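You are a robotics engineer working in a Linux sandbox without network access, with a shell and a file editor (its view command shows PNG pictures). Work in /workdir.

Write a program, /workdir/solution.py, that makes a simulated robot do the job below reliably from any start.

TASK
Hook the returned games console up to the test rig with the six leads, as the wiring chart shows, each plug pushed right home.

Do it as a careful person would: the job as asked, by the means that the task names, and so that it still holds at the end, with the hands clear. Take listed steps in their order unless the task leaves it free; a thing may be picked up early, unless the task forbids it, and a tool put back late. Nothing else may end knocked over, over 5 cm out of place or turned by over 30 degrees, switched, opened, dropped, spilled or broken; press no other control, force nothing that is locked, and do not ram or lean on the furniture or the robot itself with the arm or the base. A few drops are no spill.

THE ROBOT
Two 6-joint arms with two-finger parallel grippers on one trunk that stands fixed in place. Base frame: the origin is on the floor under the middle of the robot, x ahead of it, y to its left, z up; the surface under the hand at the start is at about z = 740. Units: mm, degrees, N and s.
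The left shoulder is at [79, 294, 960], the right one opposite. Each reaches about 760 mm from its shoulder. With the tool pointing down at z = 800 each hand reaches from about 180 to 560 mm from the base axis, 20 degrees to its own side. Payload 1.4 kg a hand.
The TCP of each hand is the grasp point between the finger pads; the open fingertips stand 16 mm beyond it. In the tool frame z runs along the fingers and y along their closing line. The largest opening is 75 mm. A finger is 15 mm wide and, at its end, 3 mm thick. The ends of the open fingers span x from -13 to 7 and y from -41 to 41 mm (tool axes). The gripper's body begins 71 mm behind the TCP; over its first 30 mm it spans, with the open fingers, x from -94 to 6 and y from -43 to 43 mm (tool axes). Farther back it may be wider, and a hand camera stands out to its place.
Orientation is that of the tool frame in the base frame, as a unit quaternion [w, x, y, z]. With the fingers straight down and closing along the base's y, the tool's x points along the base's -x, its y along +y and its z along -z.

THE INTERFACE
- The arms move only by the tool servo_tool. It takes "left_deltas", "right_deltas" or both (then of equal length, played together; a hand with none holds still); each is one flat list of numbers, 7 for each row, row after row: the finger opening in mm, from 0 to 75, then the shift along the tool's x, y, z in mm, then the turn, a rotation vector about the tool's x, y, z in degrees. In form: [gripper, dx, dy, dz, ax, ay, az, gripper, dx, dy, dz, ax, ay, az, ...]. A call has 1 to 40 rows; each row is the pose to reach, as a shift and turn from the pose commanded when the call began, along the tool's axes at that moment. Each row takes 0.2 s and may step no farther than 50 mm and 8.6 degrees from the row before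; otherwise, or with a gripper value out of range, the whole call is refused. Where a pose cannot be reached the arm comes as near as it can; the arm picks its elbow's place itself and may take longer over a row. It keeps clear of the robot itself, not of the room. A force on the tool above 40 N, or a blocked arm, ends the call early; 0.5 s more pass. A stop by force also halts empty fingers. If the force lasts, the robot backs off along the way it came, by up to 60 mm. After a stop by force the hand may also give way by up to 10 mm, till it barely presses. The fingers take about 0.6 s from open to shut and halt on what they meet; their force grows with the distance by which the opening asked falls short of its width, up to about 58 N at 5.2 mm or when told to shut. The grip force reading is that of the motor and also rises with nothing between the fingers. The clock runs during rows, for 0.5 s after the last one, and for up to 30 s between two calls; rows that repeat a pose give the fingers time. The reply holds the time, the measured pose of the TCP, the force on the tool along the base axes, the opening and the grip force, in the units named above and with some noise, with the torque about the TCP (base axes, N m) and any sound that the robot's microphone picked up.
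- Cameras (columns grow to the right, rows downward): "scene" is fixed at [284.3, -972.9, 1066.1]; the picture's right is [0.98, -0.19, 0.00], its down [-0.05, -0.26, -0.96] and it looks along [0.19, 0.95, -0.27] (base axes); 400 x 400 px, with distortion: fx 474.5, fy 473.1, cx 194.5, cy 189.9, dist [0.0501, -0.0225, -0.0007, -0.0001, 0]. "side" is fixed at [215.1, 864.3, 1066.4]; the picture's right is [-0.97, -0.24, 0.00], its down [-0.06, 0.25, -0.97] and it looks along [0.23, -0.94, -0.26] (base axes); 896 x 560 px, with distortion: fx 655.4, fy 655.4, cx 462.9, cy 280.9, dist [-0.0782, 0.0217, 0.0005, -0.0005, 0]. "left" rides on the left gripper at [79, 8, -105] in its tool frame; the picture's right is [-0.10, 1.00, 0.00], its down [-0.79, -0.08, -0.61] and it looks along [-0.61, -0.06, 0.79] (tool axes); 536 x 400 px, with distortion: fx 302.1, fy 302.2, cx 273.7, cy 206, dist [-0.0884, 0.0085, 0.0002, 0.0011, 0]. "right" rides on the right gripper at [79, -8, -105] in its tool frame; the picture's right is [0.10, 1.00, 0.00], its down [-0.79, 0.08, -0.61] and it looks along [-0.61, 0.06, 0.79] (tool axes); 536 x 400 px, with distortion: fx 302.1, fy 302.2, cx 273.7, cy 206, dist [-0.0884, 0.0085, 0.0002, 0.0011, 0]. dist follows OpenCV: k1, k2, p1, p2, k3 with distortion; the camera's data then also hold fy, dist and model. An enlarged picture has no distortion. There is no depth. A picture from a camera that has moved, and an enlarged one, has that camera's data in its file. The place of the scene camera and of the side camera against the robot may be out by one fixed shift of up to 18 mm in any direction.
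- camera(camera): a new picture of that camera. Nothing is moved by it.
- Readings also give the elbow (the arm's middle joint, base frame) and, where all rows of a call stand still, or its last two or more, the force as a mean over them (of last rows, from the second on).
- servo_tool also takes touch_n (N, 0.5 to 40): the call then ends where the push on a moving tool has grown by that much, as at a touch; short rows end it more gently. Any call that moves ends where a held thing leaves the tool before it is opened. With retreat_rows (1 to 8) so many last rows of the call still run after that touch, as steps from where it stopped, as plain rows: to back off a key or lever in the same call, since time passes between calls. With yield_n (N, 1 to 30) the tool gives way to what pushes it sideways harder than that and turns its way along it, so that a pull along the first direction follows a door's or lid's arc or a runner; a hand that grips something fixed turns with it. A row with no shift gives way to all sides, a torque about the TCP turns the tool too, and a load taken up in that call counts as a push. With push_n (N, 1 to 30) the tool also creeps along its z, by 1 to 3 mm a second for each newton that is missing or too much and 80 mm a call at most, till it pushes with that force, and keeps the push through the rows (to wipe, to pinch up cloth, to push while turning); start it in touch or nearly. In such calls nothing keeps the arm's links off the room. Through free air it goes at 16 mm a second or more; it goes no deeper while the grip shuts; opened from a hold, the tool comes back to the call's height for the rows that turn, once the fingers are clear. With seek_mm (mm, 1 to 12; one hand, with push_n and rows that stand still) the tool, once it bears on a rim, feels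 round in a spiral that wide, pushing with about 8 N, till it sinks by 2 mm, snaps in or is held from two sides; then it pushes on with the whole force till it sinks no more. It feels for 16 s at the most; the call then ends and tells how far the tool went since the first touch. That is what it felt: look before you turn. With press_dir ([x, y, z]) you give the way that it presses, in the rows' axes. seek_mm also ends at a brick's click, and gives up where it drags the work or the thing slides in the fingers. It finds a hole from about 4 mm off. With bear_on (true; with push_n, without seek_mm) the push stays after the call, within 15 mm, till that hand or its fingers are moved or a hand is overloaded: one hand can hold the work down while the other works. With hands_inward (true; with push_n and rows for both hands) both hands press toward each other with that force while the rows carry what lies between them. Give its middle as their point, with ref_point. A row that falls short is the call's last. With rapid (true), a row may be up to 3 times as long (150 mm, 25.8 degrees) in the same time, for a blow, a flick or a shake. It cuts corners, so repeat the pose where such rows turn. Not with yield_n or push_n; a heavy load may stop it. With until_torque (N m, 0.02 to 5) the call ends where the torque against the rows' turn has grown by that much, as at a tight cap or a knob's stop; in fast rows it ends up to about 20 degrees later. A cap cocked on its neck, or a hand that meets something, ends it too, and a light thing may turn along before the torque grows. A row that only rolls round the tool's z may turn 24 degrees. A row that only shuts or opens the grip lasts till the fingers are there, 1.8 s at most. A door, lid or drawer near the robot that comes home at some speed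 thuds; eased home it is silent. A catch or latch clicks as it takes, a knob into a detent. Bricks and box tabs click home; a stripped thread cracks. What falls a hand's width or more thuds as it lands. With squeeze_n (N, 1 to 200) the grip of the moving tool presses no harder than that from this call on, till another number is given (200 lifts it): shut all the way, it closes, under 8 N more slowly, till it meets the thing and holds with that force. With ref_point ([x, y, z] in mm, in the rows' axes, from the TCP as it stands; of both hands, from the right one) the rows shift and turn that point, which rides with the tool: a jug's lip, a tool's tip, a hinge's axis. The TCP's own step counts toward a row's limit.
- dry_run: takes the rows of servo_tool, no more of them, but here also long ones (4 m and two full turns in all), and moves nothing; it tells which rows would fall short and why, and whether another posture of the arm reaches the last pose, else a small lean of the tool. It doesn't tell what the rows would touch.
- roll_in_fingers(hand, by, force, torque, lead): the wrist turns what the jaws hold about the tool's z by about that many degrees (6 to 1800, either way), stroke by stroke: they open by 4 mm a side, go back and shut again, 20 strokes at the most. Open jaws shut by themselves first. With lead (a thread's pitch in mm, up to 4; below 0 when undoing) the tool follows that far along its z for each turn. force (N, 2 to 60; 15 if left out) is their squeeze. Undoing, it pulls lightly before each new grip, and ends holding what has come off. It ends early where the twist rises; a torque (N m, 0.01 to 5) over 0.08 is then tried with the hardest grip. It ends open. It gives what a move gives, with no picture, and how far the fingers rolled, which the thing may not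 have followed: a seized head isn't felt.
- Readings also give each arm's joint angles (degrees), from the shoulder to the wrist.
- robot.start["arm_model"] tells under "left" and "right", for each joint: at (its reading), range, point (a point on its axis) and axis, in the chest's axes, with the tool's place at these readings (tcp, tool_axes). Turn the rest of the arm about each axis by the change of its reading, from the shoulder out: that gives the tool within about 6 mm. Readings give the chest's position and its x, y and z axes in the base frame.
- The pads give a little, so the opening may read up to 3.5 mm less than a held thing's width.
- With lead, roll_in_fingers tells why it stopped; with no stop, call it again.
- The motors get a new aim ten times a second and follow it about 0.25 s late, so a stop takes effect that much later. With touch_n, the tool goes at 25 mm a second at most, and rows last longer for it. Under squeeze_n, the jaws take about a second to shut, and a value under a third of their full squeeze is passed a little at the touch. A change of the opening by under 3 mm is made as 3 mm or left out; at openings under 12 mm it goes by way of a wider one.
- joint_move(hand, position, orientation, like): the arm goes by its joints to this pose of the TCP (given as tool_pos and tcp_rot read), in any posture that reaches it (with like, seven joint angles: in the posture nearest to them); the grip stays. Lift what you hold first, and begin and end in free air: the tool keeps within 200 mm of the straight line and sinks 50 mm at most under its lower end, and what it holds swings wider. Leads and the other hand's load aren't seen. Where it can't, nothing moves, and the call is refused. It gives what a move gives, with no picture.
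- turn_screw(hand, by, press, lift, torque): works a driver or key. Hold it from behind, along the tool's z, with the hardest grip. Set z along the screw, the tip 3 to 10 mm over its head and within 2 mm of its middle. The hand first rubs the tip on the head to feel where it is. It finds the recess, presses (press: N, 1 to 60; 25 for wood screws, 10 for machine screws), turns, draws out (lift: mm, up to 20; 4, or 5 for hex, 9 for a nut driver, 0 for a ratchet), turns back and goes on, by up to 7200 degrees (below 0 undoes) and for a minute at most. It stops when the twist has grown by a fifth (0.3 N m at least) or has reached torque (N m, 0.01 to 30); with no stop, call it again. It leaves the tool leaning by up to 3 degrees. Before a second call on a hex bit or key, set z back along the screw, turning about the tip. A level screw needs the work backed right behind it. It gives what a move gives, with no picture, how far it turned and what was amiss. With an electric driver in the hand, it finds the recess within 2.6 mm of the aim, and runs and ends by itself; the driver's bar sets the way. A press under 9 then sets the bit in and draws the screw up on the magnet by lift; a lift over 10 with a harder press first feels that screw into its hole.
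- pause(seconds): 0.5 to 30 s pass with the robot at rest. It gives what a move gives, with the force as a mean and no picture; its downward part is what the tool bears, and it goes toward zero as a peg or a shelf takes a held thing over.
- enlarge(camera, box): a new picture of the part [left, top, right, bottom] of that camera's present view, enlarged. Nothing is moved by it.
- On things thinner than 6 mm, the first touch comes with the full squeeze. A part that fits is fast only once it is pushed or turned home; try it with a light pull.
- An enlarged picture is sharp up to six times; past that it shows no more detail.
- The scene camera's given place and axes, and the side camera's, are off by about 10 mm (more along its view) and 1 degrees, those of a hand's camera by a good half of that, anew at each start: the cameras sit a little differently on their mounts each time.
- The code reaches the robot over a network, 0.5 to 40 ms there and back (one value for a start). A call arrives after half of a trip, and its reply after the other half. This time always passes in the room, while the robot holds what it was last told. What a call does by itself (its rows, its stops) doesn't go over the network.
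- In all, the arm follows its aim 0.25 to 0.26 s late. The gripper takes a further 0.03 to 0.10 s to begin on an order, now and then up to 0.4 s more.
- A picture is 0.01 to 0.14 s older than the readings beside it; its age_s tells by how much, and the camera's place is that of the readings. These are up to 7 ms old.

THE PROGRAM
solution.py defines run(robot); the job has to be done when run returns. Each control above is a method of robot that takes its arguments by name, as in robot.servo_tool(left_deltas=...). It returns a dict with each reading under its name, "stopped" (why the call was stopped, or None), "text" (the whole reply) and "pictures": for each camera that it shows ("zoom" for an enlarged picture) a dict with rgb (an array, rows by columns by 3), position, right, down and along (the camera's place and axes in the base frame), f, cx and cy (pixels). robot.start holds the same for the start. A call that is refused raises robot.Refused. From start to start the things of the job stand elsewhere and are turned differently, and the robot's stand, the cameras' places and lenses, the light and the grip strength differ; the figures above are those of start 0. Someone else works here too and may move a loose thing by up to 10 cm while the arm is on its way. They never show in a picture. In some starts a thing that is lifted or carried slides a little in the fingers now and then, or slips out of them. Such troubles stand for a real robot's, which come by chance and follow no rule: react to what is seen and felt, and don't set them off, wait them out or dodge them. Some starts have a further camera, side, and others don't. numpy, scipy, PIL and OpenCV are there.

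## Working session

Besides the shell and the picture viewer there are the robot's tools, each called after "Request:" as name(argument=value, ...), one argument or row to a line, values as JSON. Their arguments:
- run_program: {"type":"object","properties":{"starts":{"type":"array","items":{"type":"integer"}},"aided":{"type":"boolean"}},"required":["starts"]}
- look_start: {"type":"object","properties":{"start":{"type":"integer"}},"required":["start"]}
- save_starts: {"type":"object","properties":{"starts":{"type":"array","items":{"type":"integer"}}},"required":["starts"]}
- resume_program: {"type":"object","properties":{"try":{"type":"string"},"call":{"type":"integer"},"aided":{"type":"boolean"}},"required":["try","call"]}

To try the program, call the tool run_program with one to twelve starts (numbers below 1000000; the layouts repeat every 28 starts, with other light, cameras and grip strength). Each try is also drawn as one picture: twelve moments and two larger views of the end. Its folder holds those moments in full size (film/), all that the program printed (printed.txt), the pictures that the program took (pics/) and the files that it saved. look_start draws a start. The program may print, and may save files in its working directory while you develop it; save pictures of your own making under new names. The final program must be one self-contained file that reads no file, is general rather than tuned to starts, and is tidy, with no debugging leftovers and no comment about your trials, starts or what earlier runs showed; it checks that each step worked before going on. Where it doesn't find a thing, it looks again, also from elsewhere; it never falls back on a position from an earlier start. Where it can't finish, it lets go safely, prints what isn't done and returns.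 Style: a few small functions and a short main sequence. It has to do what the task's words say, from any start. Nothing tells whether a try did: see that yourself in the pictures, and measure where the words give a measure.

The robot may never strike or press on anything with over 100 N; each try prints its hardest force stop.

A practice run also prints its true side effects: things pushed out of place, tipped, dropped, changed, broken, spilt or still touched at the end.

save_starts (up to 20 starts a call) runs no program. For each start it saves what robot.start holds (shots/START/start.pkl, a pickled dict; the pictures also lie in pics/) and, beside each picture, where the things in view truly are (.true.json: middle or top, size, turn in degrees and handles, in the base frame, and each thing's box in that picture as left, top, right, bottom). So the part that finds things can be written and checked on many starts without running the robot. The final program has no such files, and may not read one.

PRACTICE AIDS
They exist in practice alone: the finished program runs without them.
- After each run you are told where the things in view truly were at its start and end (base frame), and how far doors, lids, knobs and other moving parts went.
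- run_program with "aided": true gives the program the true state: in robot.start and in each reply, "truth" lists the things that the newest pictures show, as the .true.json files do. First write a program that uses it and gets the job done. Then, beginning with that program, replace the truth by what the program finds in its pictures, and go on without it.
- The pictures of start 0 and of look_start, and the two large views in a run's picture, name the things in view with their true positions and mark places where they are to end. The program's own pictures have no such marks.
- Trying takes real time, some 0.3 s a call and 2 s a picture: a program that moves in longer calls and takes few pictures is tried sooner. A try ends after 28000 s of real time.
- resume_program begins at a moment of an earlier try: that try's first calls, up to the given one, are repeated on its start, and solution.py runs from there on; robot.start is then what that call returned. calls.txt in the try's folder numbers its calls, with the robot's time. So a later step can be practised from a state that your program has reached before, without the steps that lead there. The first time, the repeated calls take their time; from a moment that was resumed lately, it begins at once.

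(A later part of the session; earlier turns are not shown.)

```bash
cd /workdir && cat src/c_face* src/d_plug*
```

```text
# ---------------------------------------------------------------- the boxes' faces

LABEL_MARK, PLUG_MARK = -20, 4  # how high over its hole a socket's label is, and the front edge of a plug in it


def draw_socket(socket):
    """How a socket looks with its label and plate: 10 pixels to the mm, the hole at column 400 and row 300."""
    tile = np.full((700, 800), 190 if socket.face == "console" else 80 if socket.light_label else 150, np.uint8)
    if socket.face == "rig":
        tile[300 - 124:300 + 125, 400 - 191:400 + 192] = 200
    half = np.round(np.array(socket.lead.hole) * 5).astype(int)
    if len(half) == 1:
        cv2.circle(tile, (400, 300), int(half[0]), 60, -1)
    else:
        tile[300 - half[1]:301 + half[1], 400 - half[0]:401 + half[0]] = 60
    ink = Image.new("L", tile.shape[::-1])
    widths = [10 * LETTER_WIDTH.get(letter, 8.5) for letter in socket.label]
    for letter, left, width in zip(socket.label, 397 - sum(widths) / 2 + np.cumsum([0] + widths), widths):
        ImageDraw.Draw(ink).text((left + width / 2, 541), letter, 255, ImageFont.load_default(110), "ms", stroke_width=3)
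    return np.float32(tile + np.asarray(ink) / 255 * ((200.0 if socket.light_label else 50.0) - tile))


TILES = {socket: draw_socket(socket) for socket in SOCKETS}


def marks(socket):
    """Patches by which a socket is known, as (y, z, half width, half height) from its hole."""
    half = sum(LETTER_WIDTH.get(letter, 8.5) for letter in socket.label) / 2
    found = [(0, 0, socket.lead.hole[0] / 2 + 3, socket.lead.hole[-1] / 2 + 3)]
    found += [(y, LABEL_MARK, 7, 6) for y in np.linspace(4 - half, half - 4, int(half / 4.2) + 1)]
    if socket.face == "rig":
        found += [(17 * i, 10 * k, 6, 5) for i in (-1, 1) for k in (-1, 1)]
    return found


def masked_match(image, seen, patch):
    """The correlation of a patch with the seen part of an image at each shift."""
    def slide(a, b):
        return cv2.matchTemplate(a, b, cv2.TM_CCORR)

    m = seen.astype(np.float32)
    image, patch, ones = (image - image.mean()) * m, patch - patch.mean(), np.ones_like(patch)
    n = slide(m, ones) + 1e-3
    a, b = slide(image, ones), slide(m, patch)
    image_spread = np.maximum(slide(image * image, ones) - a * a / n, 0) + 2 * n
    patch_spread = np.maximum(slide(m, patch * patch) - b * b / n, 1e-3)
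    enough = (n > 0.55 * patch.size) & (patch_spread > 0.55 * (patch * patch).sum())
    return np.where(enough, (slide(image, patch) - a * b / n) / np.sqrt(image_spread * patch_spread), -1)


def face_window(view, frame, mark, reach, step):
    """The colours round a mark's place on a face, seen square on, and which of them are in clear sight."""
    y, z, wide, high = mark
    ys, zs = grid(ticks(y, wide + reach, step), ticks(z, high + reach, step))
    return view.sample(view.pixel(apply(frame, np.stack([0 * ys, ys, zs], -1))))


def best_shift(image, seen, patch, step, least):
    """How far from the image's middle the patch is found, and how like it is there, or None."""
    score = masked_match(image, seen, patch)
    row, col = np.unravel_index(score.argmax(), score.shape)
    near = score[row - 1:row + 2, col - 1:col + 2]
    if score[row, col] < least or near.shape != (3, 3) or near.min() < 0:
        return None
    peak = [0.5 * (a - c) / (a - 2 * b + c - 1e-9) for a, b, c in (near[1], near[:, 1])]
    return *(step * (np.array(score.shape[::-1]) // 2 - (col, row) - peak)), score[row, col]


def match_mark(view, frame, socket, mark, reach, step):
    """How far from its supposed place on the face a socket's mark is seen, and how like it is, or None."""
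    (y, z, wide, high), (colours, seen) = mark, face_window(view, frame, mark, reach, step)
    if seen.sum() * step ** 2 < 2 * wide * high:
        return None
    us, vs = grid(400 - 10 * ticks(y, wide, step), 300 - 10 * ticks(z, high, step))
    blur = 10 * max(1.2 / view.scale(frame[:3, 3]) ** 1.3, 0.6 * step)
    patch = cv2.remap(cv2.GaussianBlur(TILES[socket], (0, 0), min(blur, 15)), np.float32(us), np.float32(vs), 1)
    return best_shift(cv2.GaussianBlur(colours[..., 1], (0, 0), 0.5), seen, patch, step, 0.62 if z else 0.88)


def match_seated(view, frame, lead, reach, step):
    """The same for the front of a brightly coloured plug that sits in the socket."""
    mark = 0, PLUG_MARK, lead.body[1] / 2 + 5, 7
    colours, seen = face_window(view, frame, mark, reach, step)
    if lead in PLAIN or not seen.any():
        return None
    eye, solid = apply(np.linalg.inv(frame), view.eye), body_corners(lead, -0.15)
    shadow = eye[1:] + (solid - eye)[:, 1:] * eye[0] / (eye[0] - solid[:, :1])
    half = np.round(np.divide(mark[2:], step)).astype(int)
    hull = cv2.convexHull(np.int32(16 * ((mark[:2] - shadow) / step + half)))
    patch = cv2.GaussianBlur(cv2.fillConvexPoly(np.zeros(2 * half[::-1] + 1, np.float32), hull, 1, shift=4), (0, 0), 1)
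    return best_shift(np.float32(100 * likeness(colours, lead, np.median(colours[seen], 0))), seen, patch, step, 0.85)


def agreeing(matches, slack):
    """The best set of matches that one shift, with a slight turn and scale, explains."""
    own = matches[:, 0] + 1j * matches[:, 1]
    seen = own + matches[:, 2] + 1j * matches[:, 3]
    apart, seen_apart = own - own[:, None], seen - seen[:, None]
    stretch = (seen_apart + 1e-6) / (apart + 1e-6)
    fits = abs(stretch[..., None] * apart[:, None] - seen_apart[:, None]) < slack + 0.02 * abs(apart[:, None])
    fits = (fits & (abs(stretch - 1) < 0.08 * slack)[..., None]).reshape(-1, len(own))
    return matches[fits[(fits @ (matches[:, 4] - 0.5)).argmax()]]


def match_edges(view, frame, socket, reach):
    """For the console's edges that are seen near their places: the point, its pixel, the normal there and the noise."""
    across, along = grid(np.arange(-reach, reach, 0.2), range(-5, 6))
    for y, z, *normal in CONSOLE_EDGES if socket.face == "console" else ():
        point, normal, way = np.array([(0, y - socket.y, z), (0, *normal), (0, *normal[::-1])])
        colours, seen = view.sample(view.pixel(apply(frame, point + across[..., None] * normal + along[..., None] * way)))
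        slope = np.gradient(np.log(np.median(colours[..., 1], 0) + 10), 0.2)
        slope = slope if normal[2] else abs(slope)
        if seen.all() and slope.max() > 0.08 and 3 < slope.argmax() < len(slope) - 4:
            weight = np.maximum(slope - 0.6 * slope.max(), 0) * (abs(across[0] - across[0, slope.argmax()]) < 2)
            pixel, farther = view.pixel(apply(frame, point + weight @ across[0] / weight.sum() * normal + [0 * way, way]))
            noise = view.scale(apply(frame, point)) * (0.3 if normal[2] else 0.6)
            yield point, pixel, unit((farther - pixel)[::-1] * (1, -1)), noise


def match_marks(view, frame, socket, reach, step):
    """For the marks that agree on a face, twice each: the point, its pixel, a direction and the noise along it."""
    found = []
    for other in (other for other in SOCKETS if other.face == socket.face):
        y, own = other.y - socket.y, frame @ pose((0, other.y - socket.y, 0))
        matches = [(y + mark[0], mark[1], match_mark(view, own, other, mark, reach, step)) for mark in marks(other)]
        matches += [(y, PLUG_MARK, match_seated(view, own, other.lead, reach, step))] * (other is not socket)
        found += [(y, z, *match) for y, z, match in matches if match]
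    for y, z, dy, dz, _ in agreeing(np.array(found), 3 * step) if len(found) > 1 else ():
        noise = view.scale(apply(frame, (0, y, z))) * {LABEL_MARK: 1.1 * step, PLUG_MARK: 0.8}.get(z, 0.35 * step)
        for direction in np.eye(2):
            yield (-0.5 * (z == 0), y, z), view.pixel(apply(frame, (0, y + dy, z + dz))), direction, noise


def fit_socket(view, socket, prior, spread, reach):
    """A socket's pose within reach of the prior, by all the marks on its face, and how many of them agree."""
    frame = prior
    for reach, step in ((reach, 0.6), (min(reach, 6), 0.5), (2, 0.3)):
        marked = list(match_marks(view, frame, socket, reach, step))
        if not marked:
            return prior, 0
        edges = list(match_edges(view, frame, socket, min(reach + 1, 6))) if reach <= 8 else []
        frame, misses = solve_pose(view, frame, prior, spread, *map(np.array, zip(*marked, *edges)))
    return frame, (misses[:len(marked)].reshape(-1, 2).max(1) < 3).sum() + (misses[len(marked):] < 2).sum() // 3

# ---------------------------------------------------------------- plugs

ROUNDING = 1.5  # of a body's edges
RIM = 0.2  # the shaded rim by which a body looks smaller than it is
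MAP_STEP = 1.5  # a pixel's size in a map of the bench


def corners(low, high):
    return np.array(list(itertools.product(*zip(low, high))), float)


def body_corners(lead, margin=0.0, tip=0.0, boot=0.0):
    length, width, height = lead.body
    high = np.array([tip, width / 2, height / 2]) + margin
    return corners(np.array([-length - boot, -width / 2, -height / 2]) - margin, high)


def silhouette(view, plug, solid, rounding):
    """Points round a box with rounded edges as the view sees it, with their outward normals, in the plug's frame."""
    ring = solid[cv2.convexHull(np.float32(view.pixel(apply(plug, solid))), returnPoints=False).ravel()]
    sides, sight = np.roll(ring, -1, 0) - ring, apply(np.linalg.inv(plug), view.eye) - ring
    outward = unit(np.cross(sides, sight))
    outward *= np.sign((outward * (ring - solid.mean(0))).sum(1))[:, None]
    points, normals = [], []
    for start, side, normal, before, ray in zip(ring, sides, outward, np.roll(outward, 1, 0), sight):
        shares = np.linspace(0, 1, int(np.clip(np.linalg.norm(np.cross(side, unit(ray))), 2, 14)))
        points += [start] + [start + share * side for share in shares]
        normals += [unit(normal + before)] + [normal] * len(shares)
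    return np.array(points) + rounding * np.array(normals), np.array(normals)


def outline(view, lead, plug):
    """The part of the body's silhouette that the cable's boot doesn't hide."""
    points, normals = silhouette(view, plug, body_corners(lead, -ROUNDING), ROUNDING - RIM)
    boot = apply(plug, np.outer(np.arange(1, 16), [-1, 0, 0]) + [-lead.body[0], 0, 0])
    apart = np.linalg.norm(view.pixel(apply(plug, points))[:, None] - view.pixel(boot), axis=2).min(1)
    free = apart > 4 * view.scale(boot[0])
    return points[free], normals[free]


def held_outline(view, lead, plug):
    """The outline with little of the sides, which the fingers crowd.

    Black and white plugs are hard to tell from the boxes, so theirs takes in the crease between top and rear.
    """
    (length, width, height), (points, normals) = lead.body, outline(view, lead, plug)
    kept = (abs(normals[:, 1]) < 0.8) | (np.arange(len(points)) % 3 == 0)
    crease = np.linspace(*((1.4 - length, y, height / 2 - 0.2) for y in (2 - width / 2, width / 2 - 2)), 12 * (lead in PLAIN))
    across = np.tile((-0.7, 0, -0.7) if lead is WHITE else (0.7, 0, 0.7), (len(crease), 1))
    return np.vstack([points[kept], crease]), np.vstack([normals[kept], across])


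def tip_outline(view, lead, plug):
    """The part of the tip's silhouette that the body doesn't hide."""
    half = np.array([lead.hole[0], lead.hole[-1]]) / 2 - 1.3
    points, normals = silhouette(view, plug, corners((0, *-half), (lead.tip - 0.5, *half)), 0.5)
    body = cv2.convexHull(np.float32(view.pixel(apply(plug, body_corners(lead, 0.5)))))
    free = [cv2.pointPolygonTest(body, pixel.tolist(), False) < 0 for pixel in view.pixel(apply(plug, points))]
    return points[free], normals[free]


def likeness(rgb, lead, bench):
    """From 0 to 1, how much these colours are like the lead's; bench is the colour of the lit bench."""
    r, g, b = np.moveaxis(np.log((rgb + 6) / (bench + 6)), -1, 0)
    tint = np.maximum(np.maximum(r, g), b) - np.minimum(np.minimum(r, g), b)
    grey = np.clip(2 - tint / 0.2, 0, 1)
    return np.clip({"red": (r - g - 0.5 * abs(g - b)) / 0.5, "green": (g - np.maximum(r, b)) / 0.25,
                    "blue": (np.minimum(b - r, 2 * (b - g))) / 0.5, "yellow": (np.minimum(r, g) - b - 0.1) / 0.6,
                    "black": grey * (-g - 0.45) / 0.45, "white": grey * (g - 0.03) / 0.25}[lead.name], 0, 1)


def edge_strengths(view, lead, bench, trust, pixels, normals, steps):
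    """How much like the plug's border the picture is at each of the steps along each normal."""
    spots = pixels[:, None] + steps[:, None] * normals[:, None]
    (inner, seen), (outer, seen_too) = (view.sample(spots + 1.2 * k * normals[:, None]) for k in (-1, 1))
    change = np.linalg.norm((inner - outer) / (inner + outer + 30), axis=-1)
    drop = likeness(inner, lead, bench) - likeness(outer, lead, bench)
    return change, np.tanh(change / 0.08) * (0.6 + trust * drop) * (seen & seen_too)


def fit_plug(view, lead, prior, spread, tries, bench, held=False):
    """The pose of a plug in a view and the share of its outline that is seen there.

    Of the tries, each a step from the prior, those whose outlines lie best on the picture's edges are refined.
    A held plug turns about the pads, and any other about its front.
    """
    def shapes(plug):
        found = [shape(view, lead, plug @ pose(-pivot)) for shape in (held_outline if held else outline, tip_outline)]
        return [(points - pivot, normals) for points, normals in found]

    def projected(plug, points, normals):
        pixels = view.pixel(apply(plug, points))
        return pixels, unit(view.pixel(apply(plug, points + 0.1 * normals)) - pixels)

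    def support(plug, shape, slack):
        if len(shape[0]) == 0:
            return 0.0, 0.0
        steps = np.linspace(-slack, slack, 5) * scale
        change, strength = edge_strengths(view, lead, bench, trust, *projected(plug, *shape), steps)
        return np.tanh(change / 0.08).max(1).mean(), strength.max(1).mean()

    def score(plug, body, tip, slack):
        strain = np.square(offset(prior, plug) / spread).sum()
        return support(plug, body, slack)[1] + 0.015 * len(tip[0]) ** 0.8 * support(plug, tip, 0.7)[0] - 0.012 * strain

    def refined(plug):
        for reach in (1.6, 1.0, 0.6, 0.5):
            points, normals = shapes(plug)[0]
            pixels, normals = projected(plug, points, normals)
            steps = np.arange(-1, 1, 0.5 / max(reach * scale, 2.5)) * max(reach * scale, 2.5)
            change, strength = edge_strengths(view, lead, bench, trust, pixels, normals, steps)
            best = (strength * np.sqrt(change) * (1 - 0.4 * (steps / steps[0]) ** 2)).argmax(1)
            at = np.arange(len(best)), best
            weight = np.maximum(change - 0.6 * change[at][:, None], 0) * (abs(steps - steps[best][:, None]) < 2)
            pixels = pixels + normals * (weight @ steps / (weight.sum(1) + 1e-9))[:, None]
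            good = strength[at] > 0.15
            plug, misses = solve_pose(view, plug, prior, np.divide(spread, 3), points[good], pixels[good],
                                      normals[good], max(0.15 * scale, 0.4))
        seen = max(view.sample(pixels[None])[1].sum(), 0.4 * len(pixels))
        share = np.minimum(strength[at][good] / 0.6, 1)[misses < 2].sum() / seen
        return score(plug, *shapes(plug), 0.25), plug @ pose(-pivot), share

    pivot, trust = held * np.array([8 - lead.body[0], 0, 0]), 0.4 if held and lead in PLAIN else 1
    scale, prior = view.scale(prior[:3, 3]), prior @ pose(pivot)
    rolled = {roll: shapes(prior @ pose(turn=(roll, 0, 0))) for roll in set(tries[:, 3])}
    scores = np.array([score(moved(prior, step), *rolled[step[3]], 0.7) for step in tries])
    fits = []
    while len(fits) < 5 and scores.max() > -9:
        step = tries[scores.argmax()]
        fits.append(refined(moved(prior, step)))
        scores[np.linalg.norm((tries - step) * (1, 1, 1, 0.15, 0.4, 0.3), axis=1) < 3.2] = -9
    return max(fits, key=lambda fit: fit[0])[1:]
```

```bash
cd /workdir && cat src/d_spot* src/e_hand*
```

```text
def plug_shapes(like, lead):
    """Where a map of likeness shows a plug with its cable behind it, as (score, place, way) in complex numbers."""
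    def along(us, vs):
        """The likeness on these lines of each try, as an array of tries by us by vs."""
        spots = np.complex64((tries[:, None, None] + ways[:, None, None] * np.add.outer(us, 1j * np.array(vs))) / MAP_STEP)
        flat = spots.reshape(len(tries), -1)
        return cv2.remap(like, flat.real.copy(), flat.imag.copy(), cv2.INTER_LINEAR).reshape(spots.shape)

    length, width, height = lead.body
    blobs = cv2.GaussianBlur(like, (0, 0), 4 / MAP_STEP) - cv2.GaussianBlur(like, (0, 0), 14 / MAP_STEP)
    shifts = np.add.outer(np.arange(-10, 11, 2) + length / 2, [-2j, 0, 2j]).ravel()
    ways = np.repeat(np.exp(1j * np.radians(np.arange(0, 360, 5))), len(shifts))
    lengthwise = np.linspace(2 - length, -2, 10)
    for row, col in np.argwhere((blobs > 0.15) & (blobs == cv2.dilate(blobs, np.ones((19, 19))))):
        tries = MAP_STEP * (col + 1j * row) + ways * np.resize(shifts, len(ways))
        body = sum(along(lengthwise, [2 - size / 2, 0, size / 2 - 2]).mean(1).min(1) for size in (width, height)) / 2
        sides = along(lengthwise, [-width / 2 - 8, width / 2 + 8]).mean(1).max(1)
        ahead = along(np.arange(lead.tip + 7, lead.tip + 20, 3), [-3, 0, 3]).max(2).mean(1)
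        rear = along(-length - np.arange(8, 32, 3), [-9, -3, -1.5, 0, 1.5, 3, 9])
        shoulders = rear[..., [0, -1]].max(2).mean(1)
        cable = rear[..., 1:-1].max(2).mean(1) - shoulders
        scores = (body - np.max([sides, ahead, shoulders], 0)) * (0.5 + 0.5 * np.clip(2 * cable, 0, 1)) + 0.1 * cable
        yield scores.max(), tries[scores.argmax()], ways[scores.argmax()]


def spot_plugs(view, lead, height):
    """The places on a bench of that height that look like a plug of this lead, as (score, pose), the best first."""
    xs, ys = grid(np.arange(150, 600, MAP_STEP), view.eye[1] + np.arange(-260, 260, MAP_STEP))
    points = np.stack([xs, ys, np.full_like(xs, height + lead.body[2] / 2)], -1)
    colours, seen = view.sample(view.pixel(points))
    colours[~seen] = np.median(colours[seen], 0)
    bench, found = np.float32(cv2.medianBlur(np.uint8(colours), 41)), []
    for sheen in (1, 1.3):
        for score, place, way in plug_shapes(np.float32(likeness(colours, lead, sheen * bench) * seen), lead):
            plug = pose(points[0, 0] + (place.real, place.imag, 0), (0, 0, np.angle(way, True)))
            if score > 0.25 and view.sample(view.pixel(apply(plug, body_corners(lead, 1, 6, 10)))[None])[1].all():
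                found.append((score, plug))
    return sorted(found, key=lambda spot: -spot[0])


def cable_behind(view, lead, plug):
    """By how much it looks more like the lead's cable behind a plug's body than in front of it."""
    def cable(xs, ys):
        colours, seen = view.sample(view.pixel(apply(plug, np.stack([xs, ys, 0 * xs - 1], -1))))
        return (likeness(colours, lead, np.median(colours, (0, 1))) * seen)[abs(ys[:, 0]) < 6].max(0).mean()

    xs, ys = grid(range(15, 28, 2), range(-15, 16))
    return cable(-lead.body[0] - xs, ys) - cable(xs, ys)

# ---------------------------------------------------------------- arms

JOINTS = [0, 1, 3, 4, 5, 6]
FRICTION = np.array([0.26, 0.95, 0.55, 0.35, 0.4, 0.33])  # how far each joint trails its aim
RUN_UP = np.array([1.3, 3, 2.6, 1.8, 1.6, 1.5])  # how far each joint has to turn till it trails steadily
MOST_SAG = np.array([2, 2.5, 2.5, 6, 6, 4])  # how far each joint's aim may be set off against a load
STIFFNESS = np.array([80, 80, 80, 10, 10, 10])  # N m to the radian
FINGER = ((16, -7, 2.6), (0, -17, 5.2), (-16, -29, 9.2), (-52, -57, 23), (-71, -94, 25))  # z, front x, thickness
FINGER_BACK = 6.5
FINGERTIP = 16.5  # how far below the TCP the leaning fingers end
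TILT = 25  # the fingers' forward lean on a plug, which keeps them off the boxes
MOST_LEAN = 48  # how far the fingers may lean sideways on the bench


def tool_at(point, yaw=0.0, tilt=0.0):
    return pose(point, (0, 0, yaw)) @ pose(turn=(0, 180 - tilt, 0))


def finger_pieces(opening, margin):
    """The corners of convex pieces that make up the fingers, in the tool's frame."""
    for side, ends in itertools.product((-1, 1), zip(FINGER, FINGER[1:])):
        yield np.array([(x, side * (opening / 2 + y), z + margin) for z, front, thick in ends
                        for x in (front - margin, FINGER_BACK + margin) for y in (-margin, thick + margin)])


class Hand:
    """One arm with its gripper and camera.  Its poses are those that the motors read."""

    def __init__(self, robot, side):
        self.robot, self.side, self.sign = robot, side, 1 if side == "left" else -1
        self.model = {key: np.array(value, float) for key, value in robot.start["arm_model"][side].items()}
        self.chest = np.round(robot.start["chest position"])
        self.snapped, self.grip, self.lag, self.drive, self.sags = False, 75, np.zeros(6), np.zeros(6), [np.zeros(6)]
        self.read(robot.start)
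        self.aim, self.aim_known = self.tool, False
        self.lens = View(robot.start["pictures"][side])
        self.told_mount = self.mount = None
        self.bench, self.faces, self.turns = None, {}, {}

    def call(self, control, **arguments):
        try:
            reply = getattr(self.robot, control)(**arguments)
        except self.robot.Refused as refusal:
            raise Setback(str(refusal)) from refusal
        self.snapped |= "snap" in str(reply.get("heard"))
        if reply.get('heard'): say('  HEARD', control, reply['heard'])  # DEV
        return reply

    def read(self, reply):
        w, x, y, z = reply[self.side + "_tcp_rot"]
        self.tool = pose(reply[self.side + "_tool_pos"], np.degrees(Rotation.from_quat([x, y, z, w]).as_rotvec()))
        self.force = np.array(reply[self.side + "_wrist_force"])  # DEV
        self.opening = reply[self.side + "_width"]
        self.posture = list(reply[self.side + "_joint angles"])
        self.joints = np.array(self.posture)[JOINTS]
        self.stopped = reply.get("stopped") or "out of reach" in reply.get("text", "")
        self.reply = reply  # DEV

    def forward(self, joints):
        """The tool's pose at these joint angles, and how it shifts and turns for a degree of each."""
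        T, axes, pivots = pose(self.chest), [], []
        for k, angle in zip(JOINTS, joints):
            axis, pivot = unit(self.model["axis"][k]), self.model["point"][k]
            axes.append(T[:3, :3] @ axis)
            pivots.append(apply(T, pivot))
            T = T @ pose(pivot, axis * (angle - self.model["at"][k])) @ pose(-pivot)
        T = T @ pose(self.model["tcp"], np.degrees(Rotation.from_matrix(self.model["tool_axes"].T).as_rotvec()))
        return T, np.c_[np.radians(np.cross(axes, T[:3, 3] - pivots)), axes].T

    def inverse(self, tool):
        joints = self.joints.copy()
        for _ in range(30):
            T, J = self.forward(joints)
            step = np.linalg.lstsq(J, (offset(T, tool).reshape(2, 3) @ T[:3, :3].T).ravel(), rcond=None)[0]
            joints += step * min(1, 20 / (abs(step).max() + 1e-9))
            if abs(step).max() < 1e-3:
                break
        return (joints + 180) % 360 - 180

    def jump(self, tool):
        """Go by the joints, in free air."""
        x, y, z, w = Rotation.from_matrix(tool[:3, :3]).as_quat().tolist()
        self.read(self.call("joint_move", hand=self.side, position=tool[:3, 3].tolist(), orientation=[w, x, y, z],
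                            like=self.posture))
        self.aim, self.aim_known = tool, not self.stopped

    def send(self, *aims, speed=150, grip=None, wait=0, may_stop=False):
        """Lead the arm's aim through these poses."""
        self.grip = self.grip if grip is None else grip
        path = [self.aim]
        for aim in aims:
            start, step = path[-1], offset(path[-1], aim)
            rows = int(max(np.linalg.norm(step[:3]) / (0.2 * speed), np.linalg.norm(step[3:]) / max(8, speed / 30))) + 1
            path += [moved(start, step * (k + 1) / rows) for k in range(rows)]
        path = path[1:] + path[-1:] * wait
        for first in range(0, len(path), 40):
            part = path[first:first + 40]
            rows = [float(value) for aim in part for value in (self.grip, *offset(self.aim, aim))]
            self.read(self.call("servo_tool", **{self.side + "_deltas": rows}, rapid=speed > 250))
            self.aim = part[-1]
            if self.stopped:
                say('  STOP', self.reply['stopped'], [l for l in self.reply['text'].split('\n') if 'out of reach' in l])  # DEV
                self.aim, self.aim_known = self.tool, False
                check(may_stop, "the arm was stopped")
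                return

    def rise(self):
        """Go up into free air, and there make sure of the aim."""
        if self.aim[2, 3] < 830:
            self.send(pose((0, 0, 850 - self.aim[2, 3])) @ self.aim, may_stop=True)
        if not self.aim_known:
            with suppress(Setback):
                self.jump(pose((0, 0, np.clip(870 - self.tool[2, 3], -10, 15))) @ self.tool)

    def travel(self, tool, may_stop=False):
        """Rise and go to a pose with open fingers, turning the way round that the wrist can."""
        self.rise()
        self.lag = np.median(self.sags, 0) + self.drive
        midway = self.forward((self.joints + self.inverse(tool)) / 2)[0]
        midway[:3, 3] = (self.aim + tool)[:3, 3] / 2
        self.send(midway, tool, speed=240, grip=75, may_stop=may_stop)

    def strain(self, tool):
        """By how many degrees a joint would leave its handy range at this pose; below 0 where there's some to spare."""
        joints, (low, high) = self.inverse(tool), self.model["range"][JOINTS].T
        if abs(offset(self.forward(joints)[0], tool)).max() > 1:
            return 99
        return max(24 - joints[2], joints[2] - high[2] + 15, *(low + 3 - joints), *(joints - high + 3))

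    def can_reach(self, tool):
        return self.strain(tool) < 0

    def line_up(self, tool, run, within, tries):
        """Come to rest at a pose after a run, so that each joint's friction is taken up for going on that way."""
        goal = self.inverse(tool)
        run_up = goal - self.inverse(pose(np.negative(run)) @ tool)
        drive, run_up = np.sign(run_up) * FRICTION, np.sign(run_up) * np.maximum(abs(run_up), RUN_UP)
        self.lag, self.drive = self.lag - self.drive + drive, drive
        for _ in range(tries):
            self.send(*(self.forward(goal + self.lag - share * run_up)[0] for share in (1, 1, *np.linspace(1, 0, 9))))
            error, miss = goal - self.inverse(self.tool), self.tool[:3, 3] - tool[:3, 3]
            self.lag += np.clip(error, -2, 2) * np.clip(abs(error) / 0.3, 0.5, 1)
            self.lag = drive + np.clip(self.lag - drive, -MOST_SAG, MOST_SAG)
            say('   line', miss, self.lag - self.drive)  # DEV
            if np.linalg.norm(np.cross(miss, unit(run))) < within and np.linalg.norm(miss) < 3 * within:
                self.sags.append(self.lag - drive)
                break
        check(np.linalg.norm(miss) < 16, "the hand is held back")

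    def aim_for(self, tool, push=(0, 0, 0), point=(0, 0, 0)):
        """The aim that brings the lined-up tool to a pose, and makes a point of it push there with a force."""
        joints = self.inverse(tool)
        wrench = np.r_[push, np.cross(tool[:3, :3] @ point, push) * np.radians(1)]
        torque = np.degrees(self.forward(joints)[1].T @ wrench) / 1000
        return self.forward(joints + self.lag + np.degrees(torque / STIFFNESS))[0]

    def relax(self):
        """Stop pushing on what the tool holds or touches."""
        self.send(self.forward(self.inverse(self.tool) + self.lag - self.drive)[0], speed=240, may_stop=True)

    def view(self, picture):
        """A picture of this hand's camera, with the fingers masked."""
        view = View(picture)
        if self.mount is None:
            self.told_mount = self.mount = np.linalg.solve(self.tool, view.camera)
        view.tool = view.camera @ np.linalg.inv(self.told_mount)
        view.camera = view.tool @ self.mount
        for piece in (*finger_pieces(self.opening, 0.3), corners((-94, -62, -85), (9, 62, -58))):
            view.hide(apply(view.tool, piece))
        return view

    def look(self, at=None, span=0):
        """The camera's whole view, or an enlarged one that reaches span mm to each side of a point."""
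        if at is None:
            return self.view(self.call("camera", camera=self.side)["pictures"][self.side])
        self.lens.camera, size = self.tool @ self.mount, np.array(self.lens.rgb.shape[1::-1])
        half = size / 2 * np.clip(2 * span * self.lens.scale(at) / size[0], 1 / 6, 0.98)
        middle = np.clip(self.lens.pixel(at), half, size - half)
        box = np.round(np.r_[middle - half, middle + half]).astype(int).tolist()
        return self.view(self.call("enlarge", camera=self.side, box=box)["pictures"]["zoom"])

    def find_fingertips(self, views):
        """Learn where the camera sits against the open fingers, from views in which only they stay the same."""
        slopes, angles = grid(np.arange(-0.42, 0.42, 0.001), np.radians(np.arange(24, 40, 0.05)))
        rays = np.stack([-np.sin(angles), slopes, np.cos(angles)], -1)
        image = np.max([v.sample(v.pixel(v.eye + 99 * rays @ v.tool[:3, :3].T))[0].mean(2) for v in views], 0)
        dark = image < (np.median(image) + np.percentile(image, 2)) / 2
        tips = []
        for columns in (slopes[0] < 0, slopes[0] >= 0):
            _, parts = cv2.connectedComponents(np.uint8(dark & columns))
            finger = parts == np.bincount(parts[-1][parts[-1] > 0]).argmax()
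            row = np.argmax(finger.sum(1) > 6) + 20
            tips.append((angles[row, 0], slopes[row][finger[row]].mean()))
        (angle, slope), (skew, spread) = np.mean(tips, 0), np.subtract(tips[1], tips[0])
        sight = np.array([-np.sin(angle), slope, np.cos(angle)])
        self.mount = pose(turn=-np.degrees(skew / spread) * sight) @ self.mount
        self.mount[:3, 3] = (FINGER_BACK, 0, 11.3) - sight * (self.opening + 2.9) / spread
        say('camera roll', -np.degrees(skew / spread), self.mount[:3, 3] - self.told_mount[:3, 3])  # DEV
        self.bench = np.median(views[1].rgb[:150].reshape(-1, 3), 0)
```

```bash
cd /workdir && cat src/f_find* src/g_pick*
```

```text
# ---------------------------------------------------------------- finding things

def park(hand):
    hand.travel(tool_at((330, hand.sign * 480, 900)), may_stop=True)


def look_from(hand, point, tilt):
    """A view with the open hand at a point, leaning forward by the tilt or as much more as the arm needs."""
    for tool in (tool_at(point, 0, tilt + more) for more in range(0, 30, 4)):
        if hand.can_reach(tool):
            hand.travel(tool, may_stop=True)
            break
    return hand.look()


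def squared(view, seen):
    """Where the hand would have to go to reach the origin of a frame that is seen turned, though it stands square."""
    return view.tool[:3, 3] + (seen[:3, 3] - view.tool[:3, 3]) @ seen[:3, :3]


def note_face(hand, view, socket, seen):
    """Keep the place of the middle of a socket's face, and the turn with which this hand sees it."""
    hand.faces[socket.face] = squared(view, seen) - (0, socket.y, 0)
    hand.turns[socket.face] = pose(-seen[:3, 3]) @ seen


def search_socket(view, socket, guess):
    """The best fit of a socket near the guess or beside it, and the number of marks that agree with it."""
    best = guess, 0
    for z, y in itertools.product((0, 25, -25), (0, -35, 35, -70, 70, -105, 105, -140, 140)):
        fit = fit_socket(view, socket, guess @ pose((0, y, z)), (20, 40, 20, 4, 4, 5), 24)
        best = max(best, fit, key=lambda fit: fit[1])
        if best[1] >= 20:
            break
    return best


def find_face(hand, name, guess):
    """Find the rig's or the console's face round about a guess at its middle.  Tells whether it was found."""
    socket = sorted((socket for socket in SOCKETS if socket.face == name), key=lambda s: -hand.sign * s.y)[1]
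    guess = guess + (0, socket.y, 0)
    for x, y, least in ((-115, -40, 15), (-95, 10, 14), (-125, -130, 13), (-125, 60, 13), (-160, -80, 12), (-95, -60, 10)):
        view = look_from(hand, (guess[0] + x, guess[1] + hand.sign * y, 847), 20)
        seen, count = search_socket(view, socket, pose(guess))
        say(name, 'face', offset(np.eye(4), seen), count)  # DEV
        if count >= least:
            note_face(hand, view, socket, seen)
            return True
    return False


def bench_height(hand):
    """The height of the bench as this hand's motors would read it."""
    return hand.faces["rig"][2] - SOCKET_HEIGHT


def room_before_boxes(hand, points):
    """How far each of these points lies in front of the boxes."""
    console, rig = hand.faces["console"], hand.faces["rig"]
    limit = np.where(abs(points[..., 1] - rig[1]) < 475, rig[0], 999)
    return np.where(abs(points[..., 1] - console[1]) < 160, console[0], limit) - points[..., 0]


def survey(hand, shift=0):
    """Views of the bench on this hand's side, set right by the turn with which the hand sees the boxes."""
    ys = [hand.sign * max(hand.sign * hand.faces["rig"][1] + y + 2 * shift, y / 2 - 25) for y in (440, 255, 70)]
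    views = [look_from(hand, (x + shift, y, z), tilt)
             for x, z, tilt, way in ((310, 915, -10, 1), (368, 910, 0, -1), (425, 905, 11, 1)) for y in ys[::way]]
    for view in views:
        view.camera = pose(view.tool[:3, 3]) @ hand.turns["rig"].T @ pose(-view.tool[:3, 3]) @ view.camera
    return views


def may_be_loose(hand, lead, plug, ports):
    """Whether a plug that is seen there would be neither on a box nor in one of the ports."""
    middle = apply(plug, (-lead.body[0] / 2, 0, 0))
    plugged = abs(heading(plug)) < 35 and any(np.linalg.norm((middle - port)[:2]) < 55 for port in ports)
    return room_before_boxes(hand, middle) > -12 and not plugged


def loose_plugs(hand, views, lead, ports=()):
    """The likely places of the lead's loose plugs, the likeliest first."""
    found = []
    spots = [spot for view in views for spot in spot_plugs(view, lead, bench_height(hand))]
    for score, plug in sorted(spots, key=lambda spot: -spot[0]):
        same = [spot for spot in found if np.linalg.norm(spot[1][:3, 3] - plug[:3, 3]) < 50]
        score *= np.clip(room_before_boxes(hand, plug[:3, 3]) / 30, 0.3, 1)
        if same:
            same[0][0] += 0.3 * score * (same[0][1][:3, 0] @ plug[:3, 0] > 0.8)
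        elif may_be_loose(hand, lead, plug, ports):
            found.append([score, plug])
    found.sort(key=lambda spot: (abs(spot[1][1, 3] - hand.faces["rig"][1]) > 550, -spot[0]))
    say(lead.name, [(round(float(s), 2), *np.r_[p[:2, 3], heading(p)].astype(int).tolist()) for s, p in found[:4]])  # DEV
    return [plug for _, plug in found]


def both_ends(lead, plugs):
    """The ends of a lead that lies stretched out: the likeliest of these plugs, and the one that goes with it."""
    if not plugs:
        return []
    length = lead.cable + 2 * lead.body[0] + 20
    opposite = plugs[0] @ pose((-length, 0, 0), (0, 0, 180))
    others = [plug for plug in plugs if plug[:3, 0] @ opposite[:3, 0] > 0.5
              and -70 < np.linalg.norm(plug[:3, 3] - plugs[0][:3, 3]) - length < 35]
    return [plugs[0], (others + [opposite])[0]]


# ---------------------------------------------------------------- picking up

def steps(xs=(0,), ys=(0,), zs=(0,), rolls=(0,), pitches=(0,), yaws=(0,)):
    return np.array(list(itertools.product(xs, ys, zs, rolls, pitches, yaws)), float)


def level(plug):
    return pose(plug[:3, 3], (0, 0, heading(plug)))


def grip_spot(lead, plug):
    return apply(plug, (6 - lead.body[0], 0, 0))


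def clearance(taken, point):
    """How far a point lies from the nearest of these points on the bench."""
    return np.linalg.norm(np.reshape(taken, (-1, 2)) - point[:2], axis=1).min(initial=99)


def hold_on(lead, back=-4, opening=0, lean=0, yaw=0, tilt=TILT):
    """The tool's pose in a plug's frame, with the fingertips as low as its underside, so far back from its rear."""
    rise = FINGERTIP - lead.body[2] / 2 + opening / 4 * abs(np.sin(np.radians(lean)))
    return pose((-lead.body[0] - back, 0, 0), (lean, 0, 0)) @ tool_at((0, 0, rise), yaw, tilt)


def finger_room(hand, tool, opening):
    """How far the fingers stay from the boxes at this pose of the tool near the bench."""
    points = np.vstack([np.linspace(piece[:4], piece[4:], 8).reshape(-1, 3) for piece in finger_pieces(opening, 0)])
    points = apply(tool, points)
    return room_before_boxes(hand, points[points[:, 2] < points[:, 2].min() + 62]).min()


def plan_hold(hand, lead, plug, back, opening, roll, *angles):
    """The hold on a lying plug that leans most nearly by the roll within the arm's reach, and its room to the boxes."""
    options = []
    for lean, yaw, tilt in itertools.product(*angles):
        hold = hold_on(lead, back, opening, roll + lean, yaw, tilt)
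        room = finger_room(hand, level(plug) @ hold, opening)
        options.append((abs(lean) + min(1.3 * abs(yaw), 33) + tilt + 3 * max(0, 4 - room), hold, room))
        PX.info[id(hold)] = int(roll + lean), yaw, tilt  # DEV
    for _, hold, room in sorted(options, key=lambda option: option[0]):
        if all(hand.can_reach(pose((0, 0, z)) @ level(plug) @ hold) for z in (0, 90)):
            say('  hold', back, PX.info[id(hold)], room)  # DEV
            return hold, room
    return None, -np.inf


def marked_roll(plug):
    return roll_of(plug) if abs(roll_of(plug)) > 12 else 0


def plan_grip(hand, lead, plug, tilt=TILT):
    if abs(roll_of(plug)) > MOST_LEAN:
        return None, -np.inf
    return plan_hold(hand, lead, plug, -4, lead.body[1] + 16, marked_roll(plug),
                     (0, -6, 6, -12, 12), (0, -12, 12, -22, 22), (tilt, TILT + 10))


def plan_pinch(hand, lead, plug, back=12):
    return plan_hold(hand, lead, plug, back, 18, np.clip(marked_roll(plug) / 3, -17, 17),
                     (0, -9, 9, -18, 18), (0, -15, 15, 180), (TILT, TILT + 10))


def tool_over(hand, lead, plug, height):
    """The tool's pose at that height over a grip on a plug or a pinch of its cable, kept off the boxes."""
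    hold = plan_grip(hand, lead, plug)[0]
    hold = plan_pinch(hand, lead, plug)[0] if hold is None else hold
    check(hold is not None, "the plug is out of reach")
    tool = level(plug) @ hold
    return pose(height * upward(tool) + (min(0, room_before_boxes(hand, plug[:3, 3]) - 45), 0, 0)) @ tool


def upward(tool):
    """The steepest way up between the fingers, for a millimetre of height."""
    return (np.array([0, 0, 1]) - tool[2, 1] * tool[:3, 1]) / (1 - tool[2, 1] ** 2)


def fit_rolled(view, lead, plug, bench):
    """A fit near this pose that allows for any roll of the plug and for a wrong distance from the camera."""
    sight = np.r_[unit(apply(np.linalg.inv(level(plug)), view.eye)), 0, 0, 0]
    tries = steps(range(-8, 9, 2), range(-4, 5, 2), rolls=range(-75, 91, 15))
    plug, share = fit_plug(view, lead, level(plug), (14, 8, 10, 60, 3.5, 8),
                           np.vstack([tries + far * sight for far in range(-24, 37, 12)]), bench)
    alike = 90 if len(lead.hole) == 1 else 180
    return plug @ pose(turn=(-alike * round(roll_of(plug) / alike), 0, 0)), share


def see_lying(hand, lead, plug, span, reach, turn):
    """A closer look at a plug that lies within reach and turn of this pose.

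    Gives its pose, the share of its outline that is seen, and how clearly its cable is seen to leave at the rear.
    """
    view = hand.look(apply(plug, (-lead.body[0] / 2, 0, 0)), span)
    yaws = range(-12, 13, 6) if turn > 3 else (0,)
    tries = steps(range(-reach - 2, reach + 3, 2), range(-reach, reach + 1, 2), yaws=yaws)
    tries[:, :3] = tries[:, :3] @ level(plug)[:3, :3].T @ plug[:3, :3]
    seen, share = fit_plug(view, lead, plug, (reach + 2, reach, 5, turn, turn, 2 * turn), tries, hand.bench)
    if share < 0.85:
        other = fit_rolled(view, lead, seen, hand.bench)
        say('  rolled', share, offset(level(seen), other[0]), other[1])  # DEV
        seen, share = other if other[1] > max(share + 0.1, 0.78) else (seen, share)
    say('  plug', seen[:3, 3], heading(seen), int(roll_of(seen)), offset(plug, seen), share)  # DEV
    check(share > 0.45, "no plug is seen there")
    return seen, share, cable_behind(view, lead, level(seen))


def hover(hand, lead, plug):
    """Go over a plug that lies about there and find it again from close by."""
    for _ in range(2):
        hand.travel(tool_over(hand, lead, level(plug), 90) @ pose((15, 0, 0)))
        near = [spot for _, spot in spot_plugs(hand.look(), lead, bench_height(hand))
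                if np.linalg.norm(spot[:3, 3] - plug[:3, 3]) < 45]
        plug, share, cable = see_lying(hand, lead, (near + [plug])[0], 60, 16, 3.5)
        say('  tail', cable, len(near))  # DEV
        check(share + abs(cable) > 1.25, "what lies there isn't the plug")
        if cable > 0:
            hand.grip = lead.body[1] + 30
            hand.line_up(tool_over(hand, lead, plug, 60), (6, 0, -35), 1.5, 1)
            return see_lying(hand, lead, plug, 50, 8, 2)[0]
        plug = plug @ pose((-lead.body[0], 0, 0), (0, 0, 180))
    raise Setback("it's unclear which way the plug points")


def close_on(hand, lead, plug, hold, room, opening, leeway):
    """Lower the fingers to the bench at a hold on the plug and shut them.  Gives the plug's pose in the tool's frame."""
    hand.grip, down = opening, (0 if room > 12 else 0.43, 0, 0) - upward(level(plug) @ hold)
    hand.line_up(pose(-18 * down) @ level(plug) @ hold, 35 * down, 1.5, 3)
    plug = see_lying(hand, lead, plug, 36, 6, 1.5)[0]
    goal = level(plug) @ hold
    for depth in (-7, 5, 9, 13):
        hand.send(hand.aim_for(pose(depth * down) @ goal), speed=30)
        miss = (hand.tool - goal)[:3, 3] - min(depth, 0) * down
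        say('  down', depth, miss @ goal[:3, 1], miss[2], 'room', room)  # DEV
        check(abs(miss @ goal[:3, 1]) < leeway and miss[2] < leeway, "something is in the fingers' way", Crowded)
        if depth > 0 and miss[2] + depth > 2.5:
            break
    held = np.linalg.solve(hand.tool, plug)
    hand.send(hand.aim, grip=0, wait=3)
    say('  width', hand.opening - lead.body[1])  # DEV
    return held


def grips(hand, lead):
    return -3 < hand.opening - lead.body[1] < 1


def pick_up(hand, lead, plug, tilt):
    """Take the plug that lies there by its sides.  Gives its pose in the tool's frame."""
    hold, room = plan_grip(hand, lead, plug, tilt)
    check(room > -2, "there is no room for the fingers", Crowded)
    held = close_on(hand, lead, plug, hold, room, lead.body[1] + 16, 6.5)
    check(grips(hand, lead), "the plug isn't squarely between the fingers", Crowded)
    hand.send(pose((0, 0, 75)) @ hand.aim, speed=100)
    middle, way = apply(held, (-lead.body[0] / 2, 0, 0)) * (1, 0, 1), unit(held[:3, 0] * (1, 0, 1))
    return pose(middle + way * lead.body[0] / 2, (0, np.degrees(np.arctan2(-way[2], way[0])), 0))


def laid_flat(hand, aim, plug, place):
    """The aim that lays a plug, taken up with this aim, at a place, and as nearly upright as the hand can turn it."""
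    for share in np.linspace(1, 0, 11):
        goal = place @ pose(turn=(-share * marked_roll(plug), 0, 0)) @ np.linalg.solve(level(plug), aim)
        leaning = np.degrees(np.arcsin(abs(goal[2, 1])))
        if leaning < MOST_LEAN and finger_room(hand, goal, 25) > 0 and hand.can_reach(goal):
            break
    say('  flat', int(roll_of(plug)), share, leaning)  # DEV
    return goal


def let_go(hand):
    """Open the fingers a little and draw them up and away."""
    if hand.grip == 0:
        hand.send(hand.aim, grip=hand.opening + 10, wait=2, may_stop=True)
    if hand.aim[2, 3] < 820:
        clear = pose(30 * unit(upward(hand.aim)) - (6, 0, 0)) @ hand.aim
        hand.send(clear, pose((-14, 0, 850 - clear[2, 3])) @ clear, speed=100, may_stop=True)


def put_back(hand, place):
    """Lay the held plug where the tool took it up."""
    off_boxes = pose((-max(0, 80 - room_before_boxes(hand, hand.tool[:3, 3])), 0, 0)) @ hand.aim
    over = pose((min(0, off_boxes[0, 3] - place[0, 3]), 0, 75)) @ place
    hand.send(off_boxes, pose((0, 0, over[2, 3] - off_boxes[2, 3])) @ off_boxes, over, pose((0, 0, -70)) @ over, speed=120)
```

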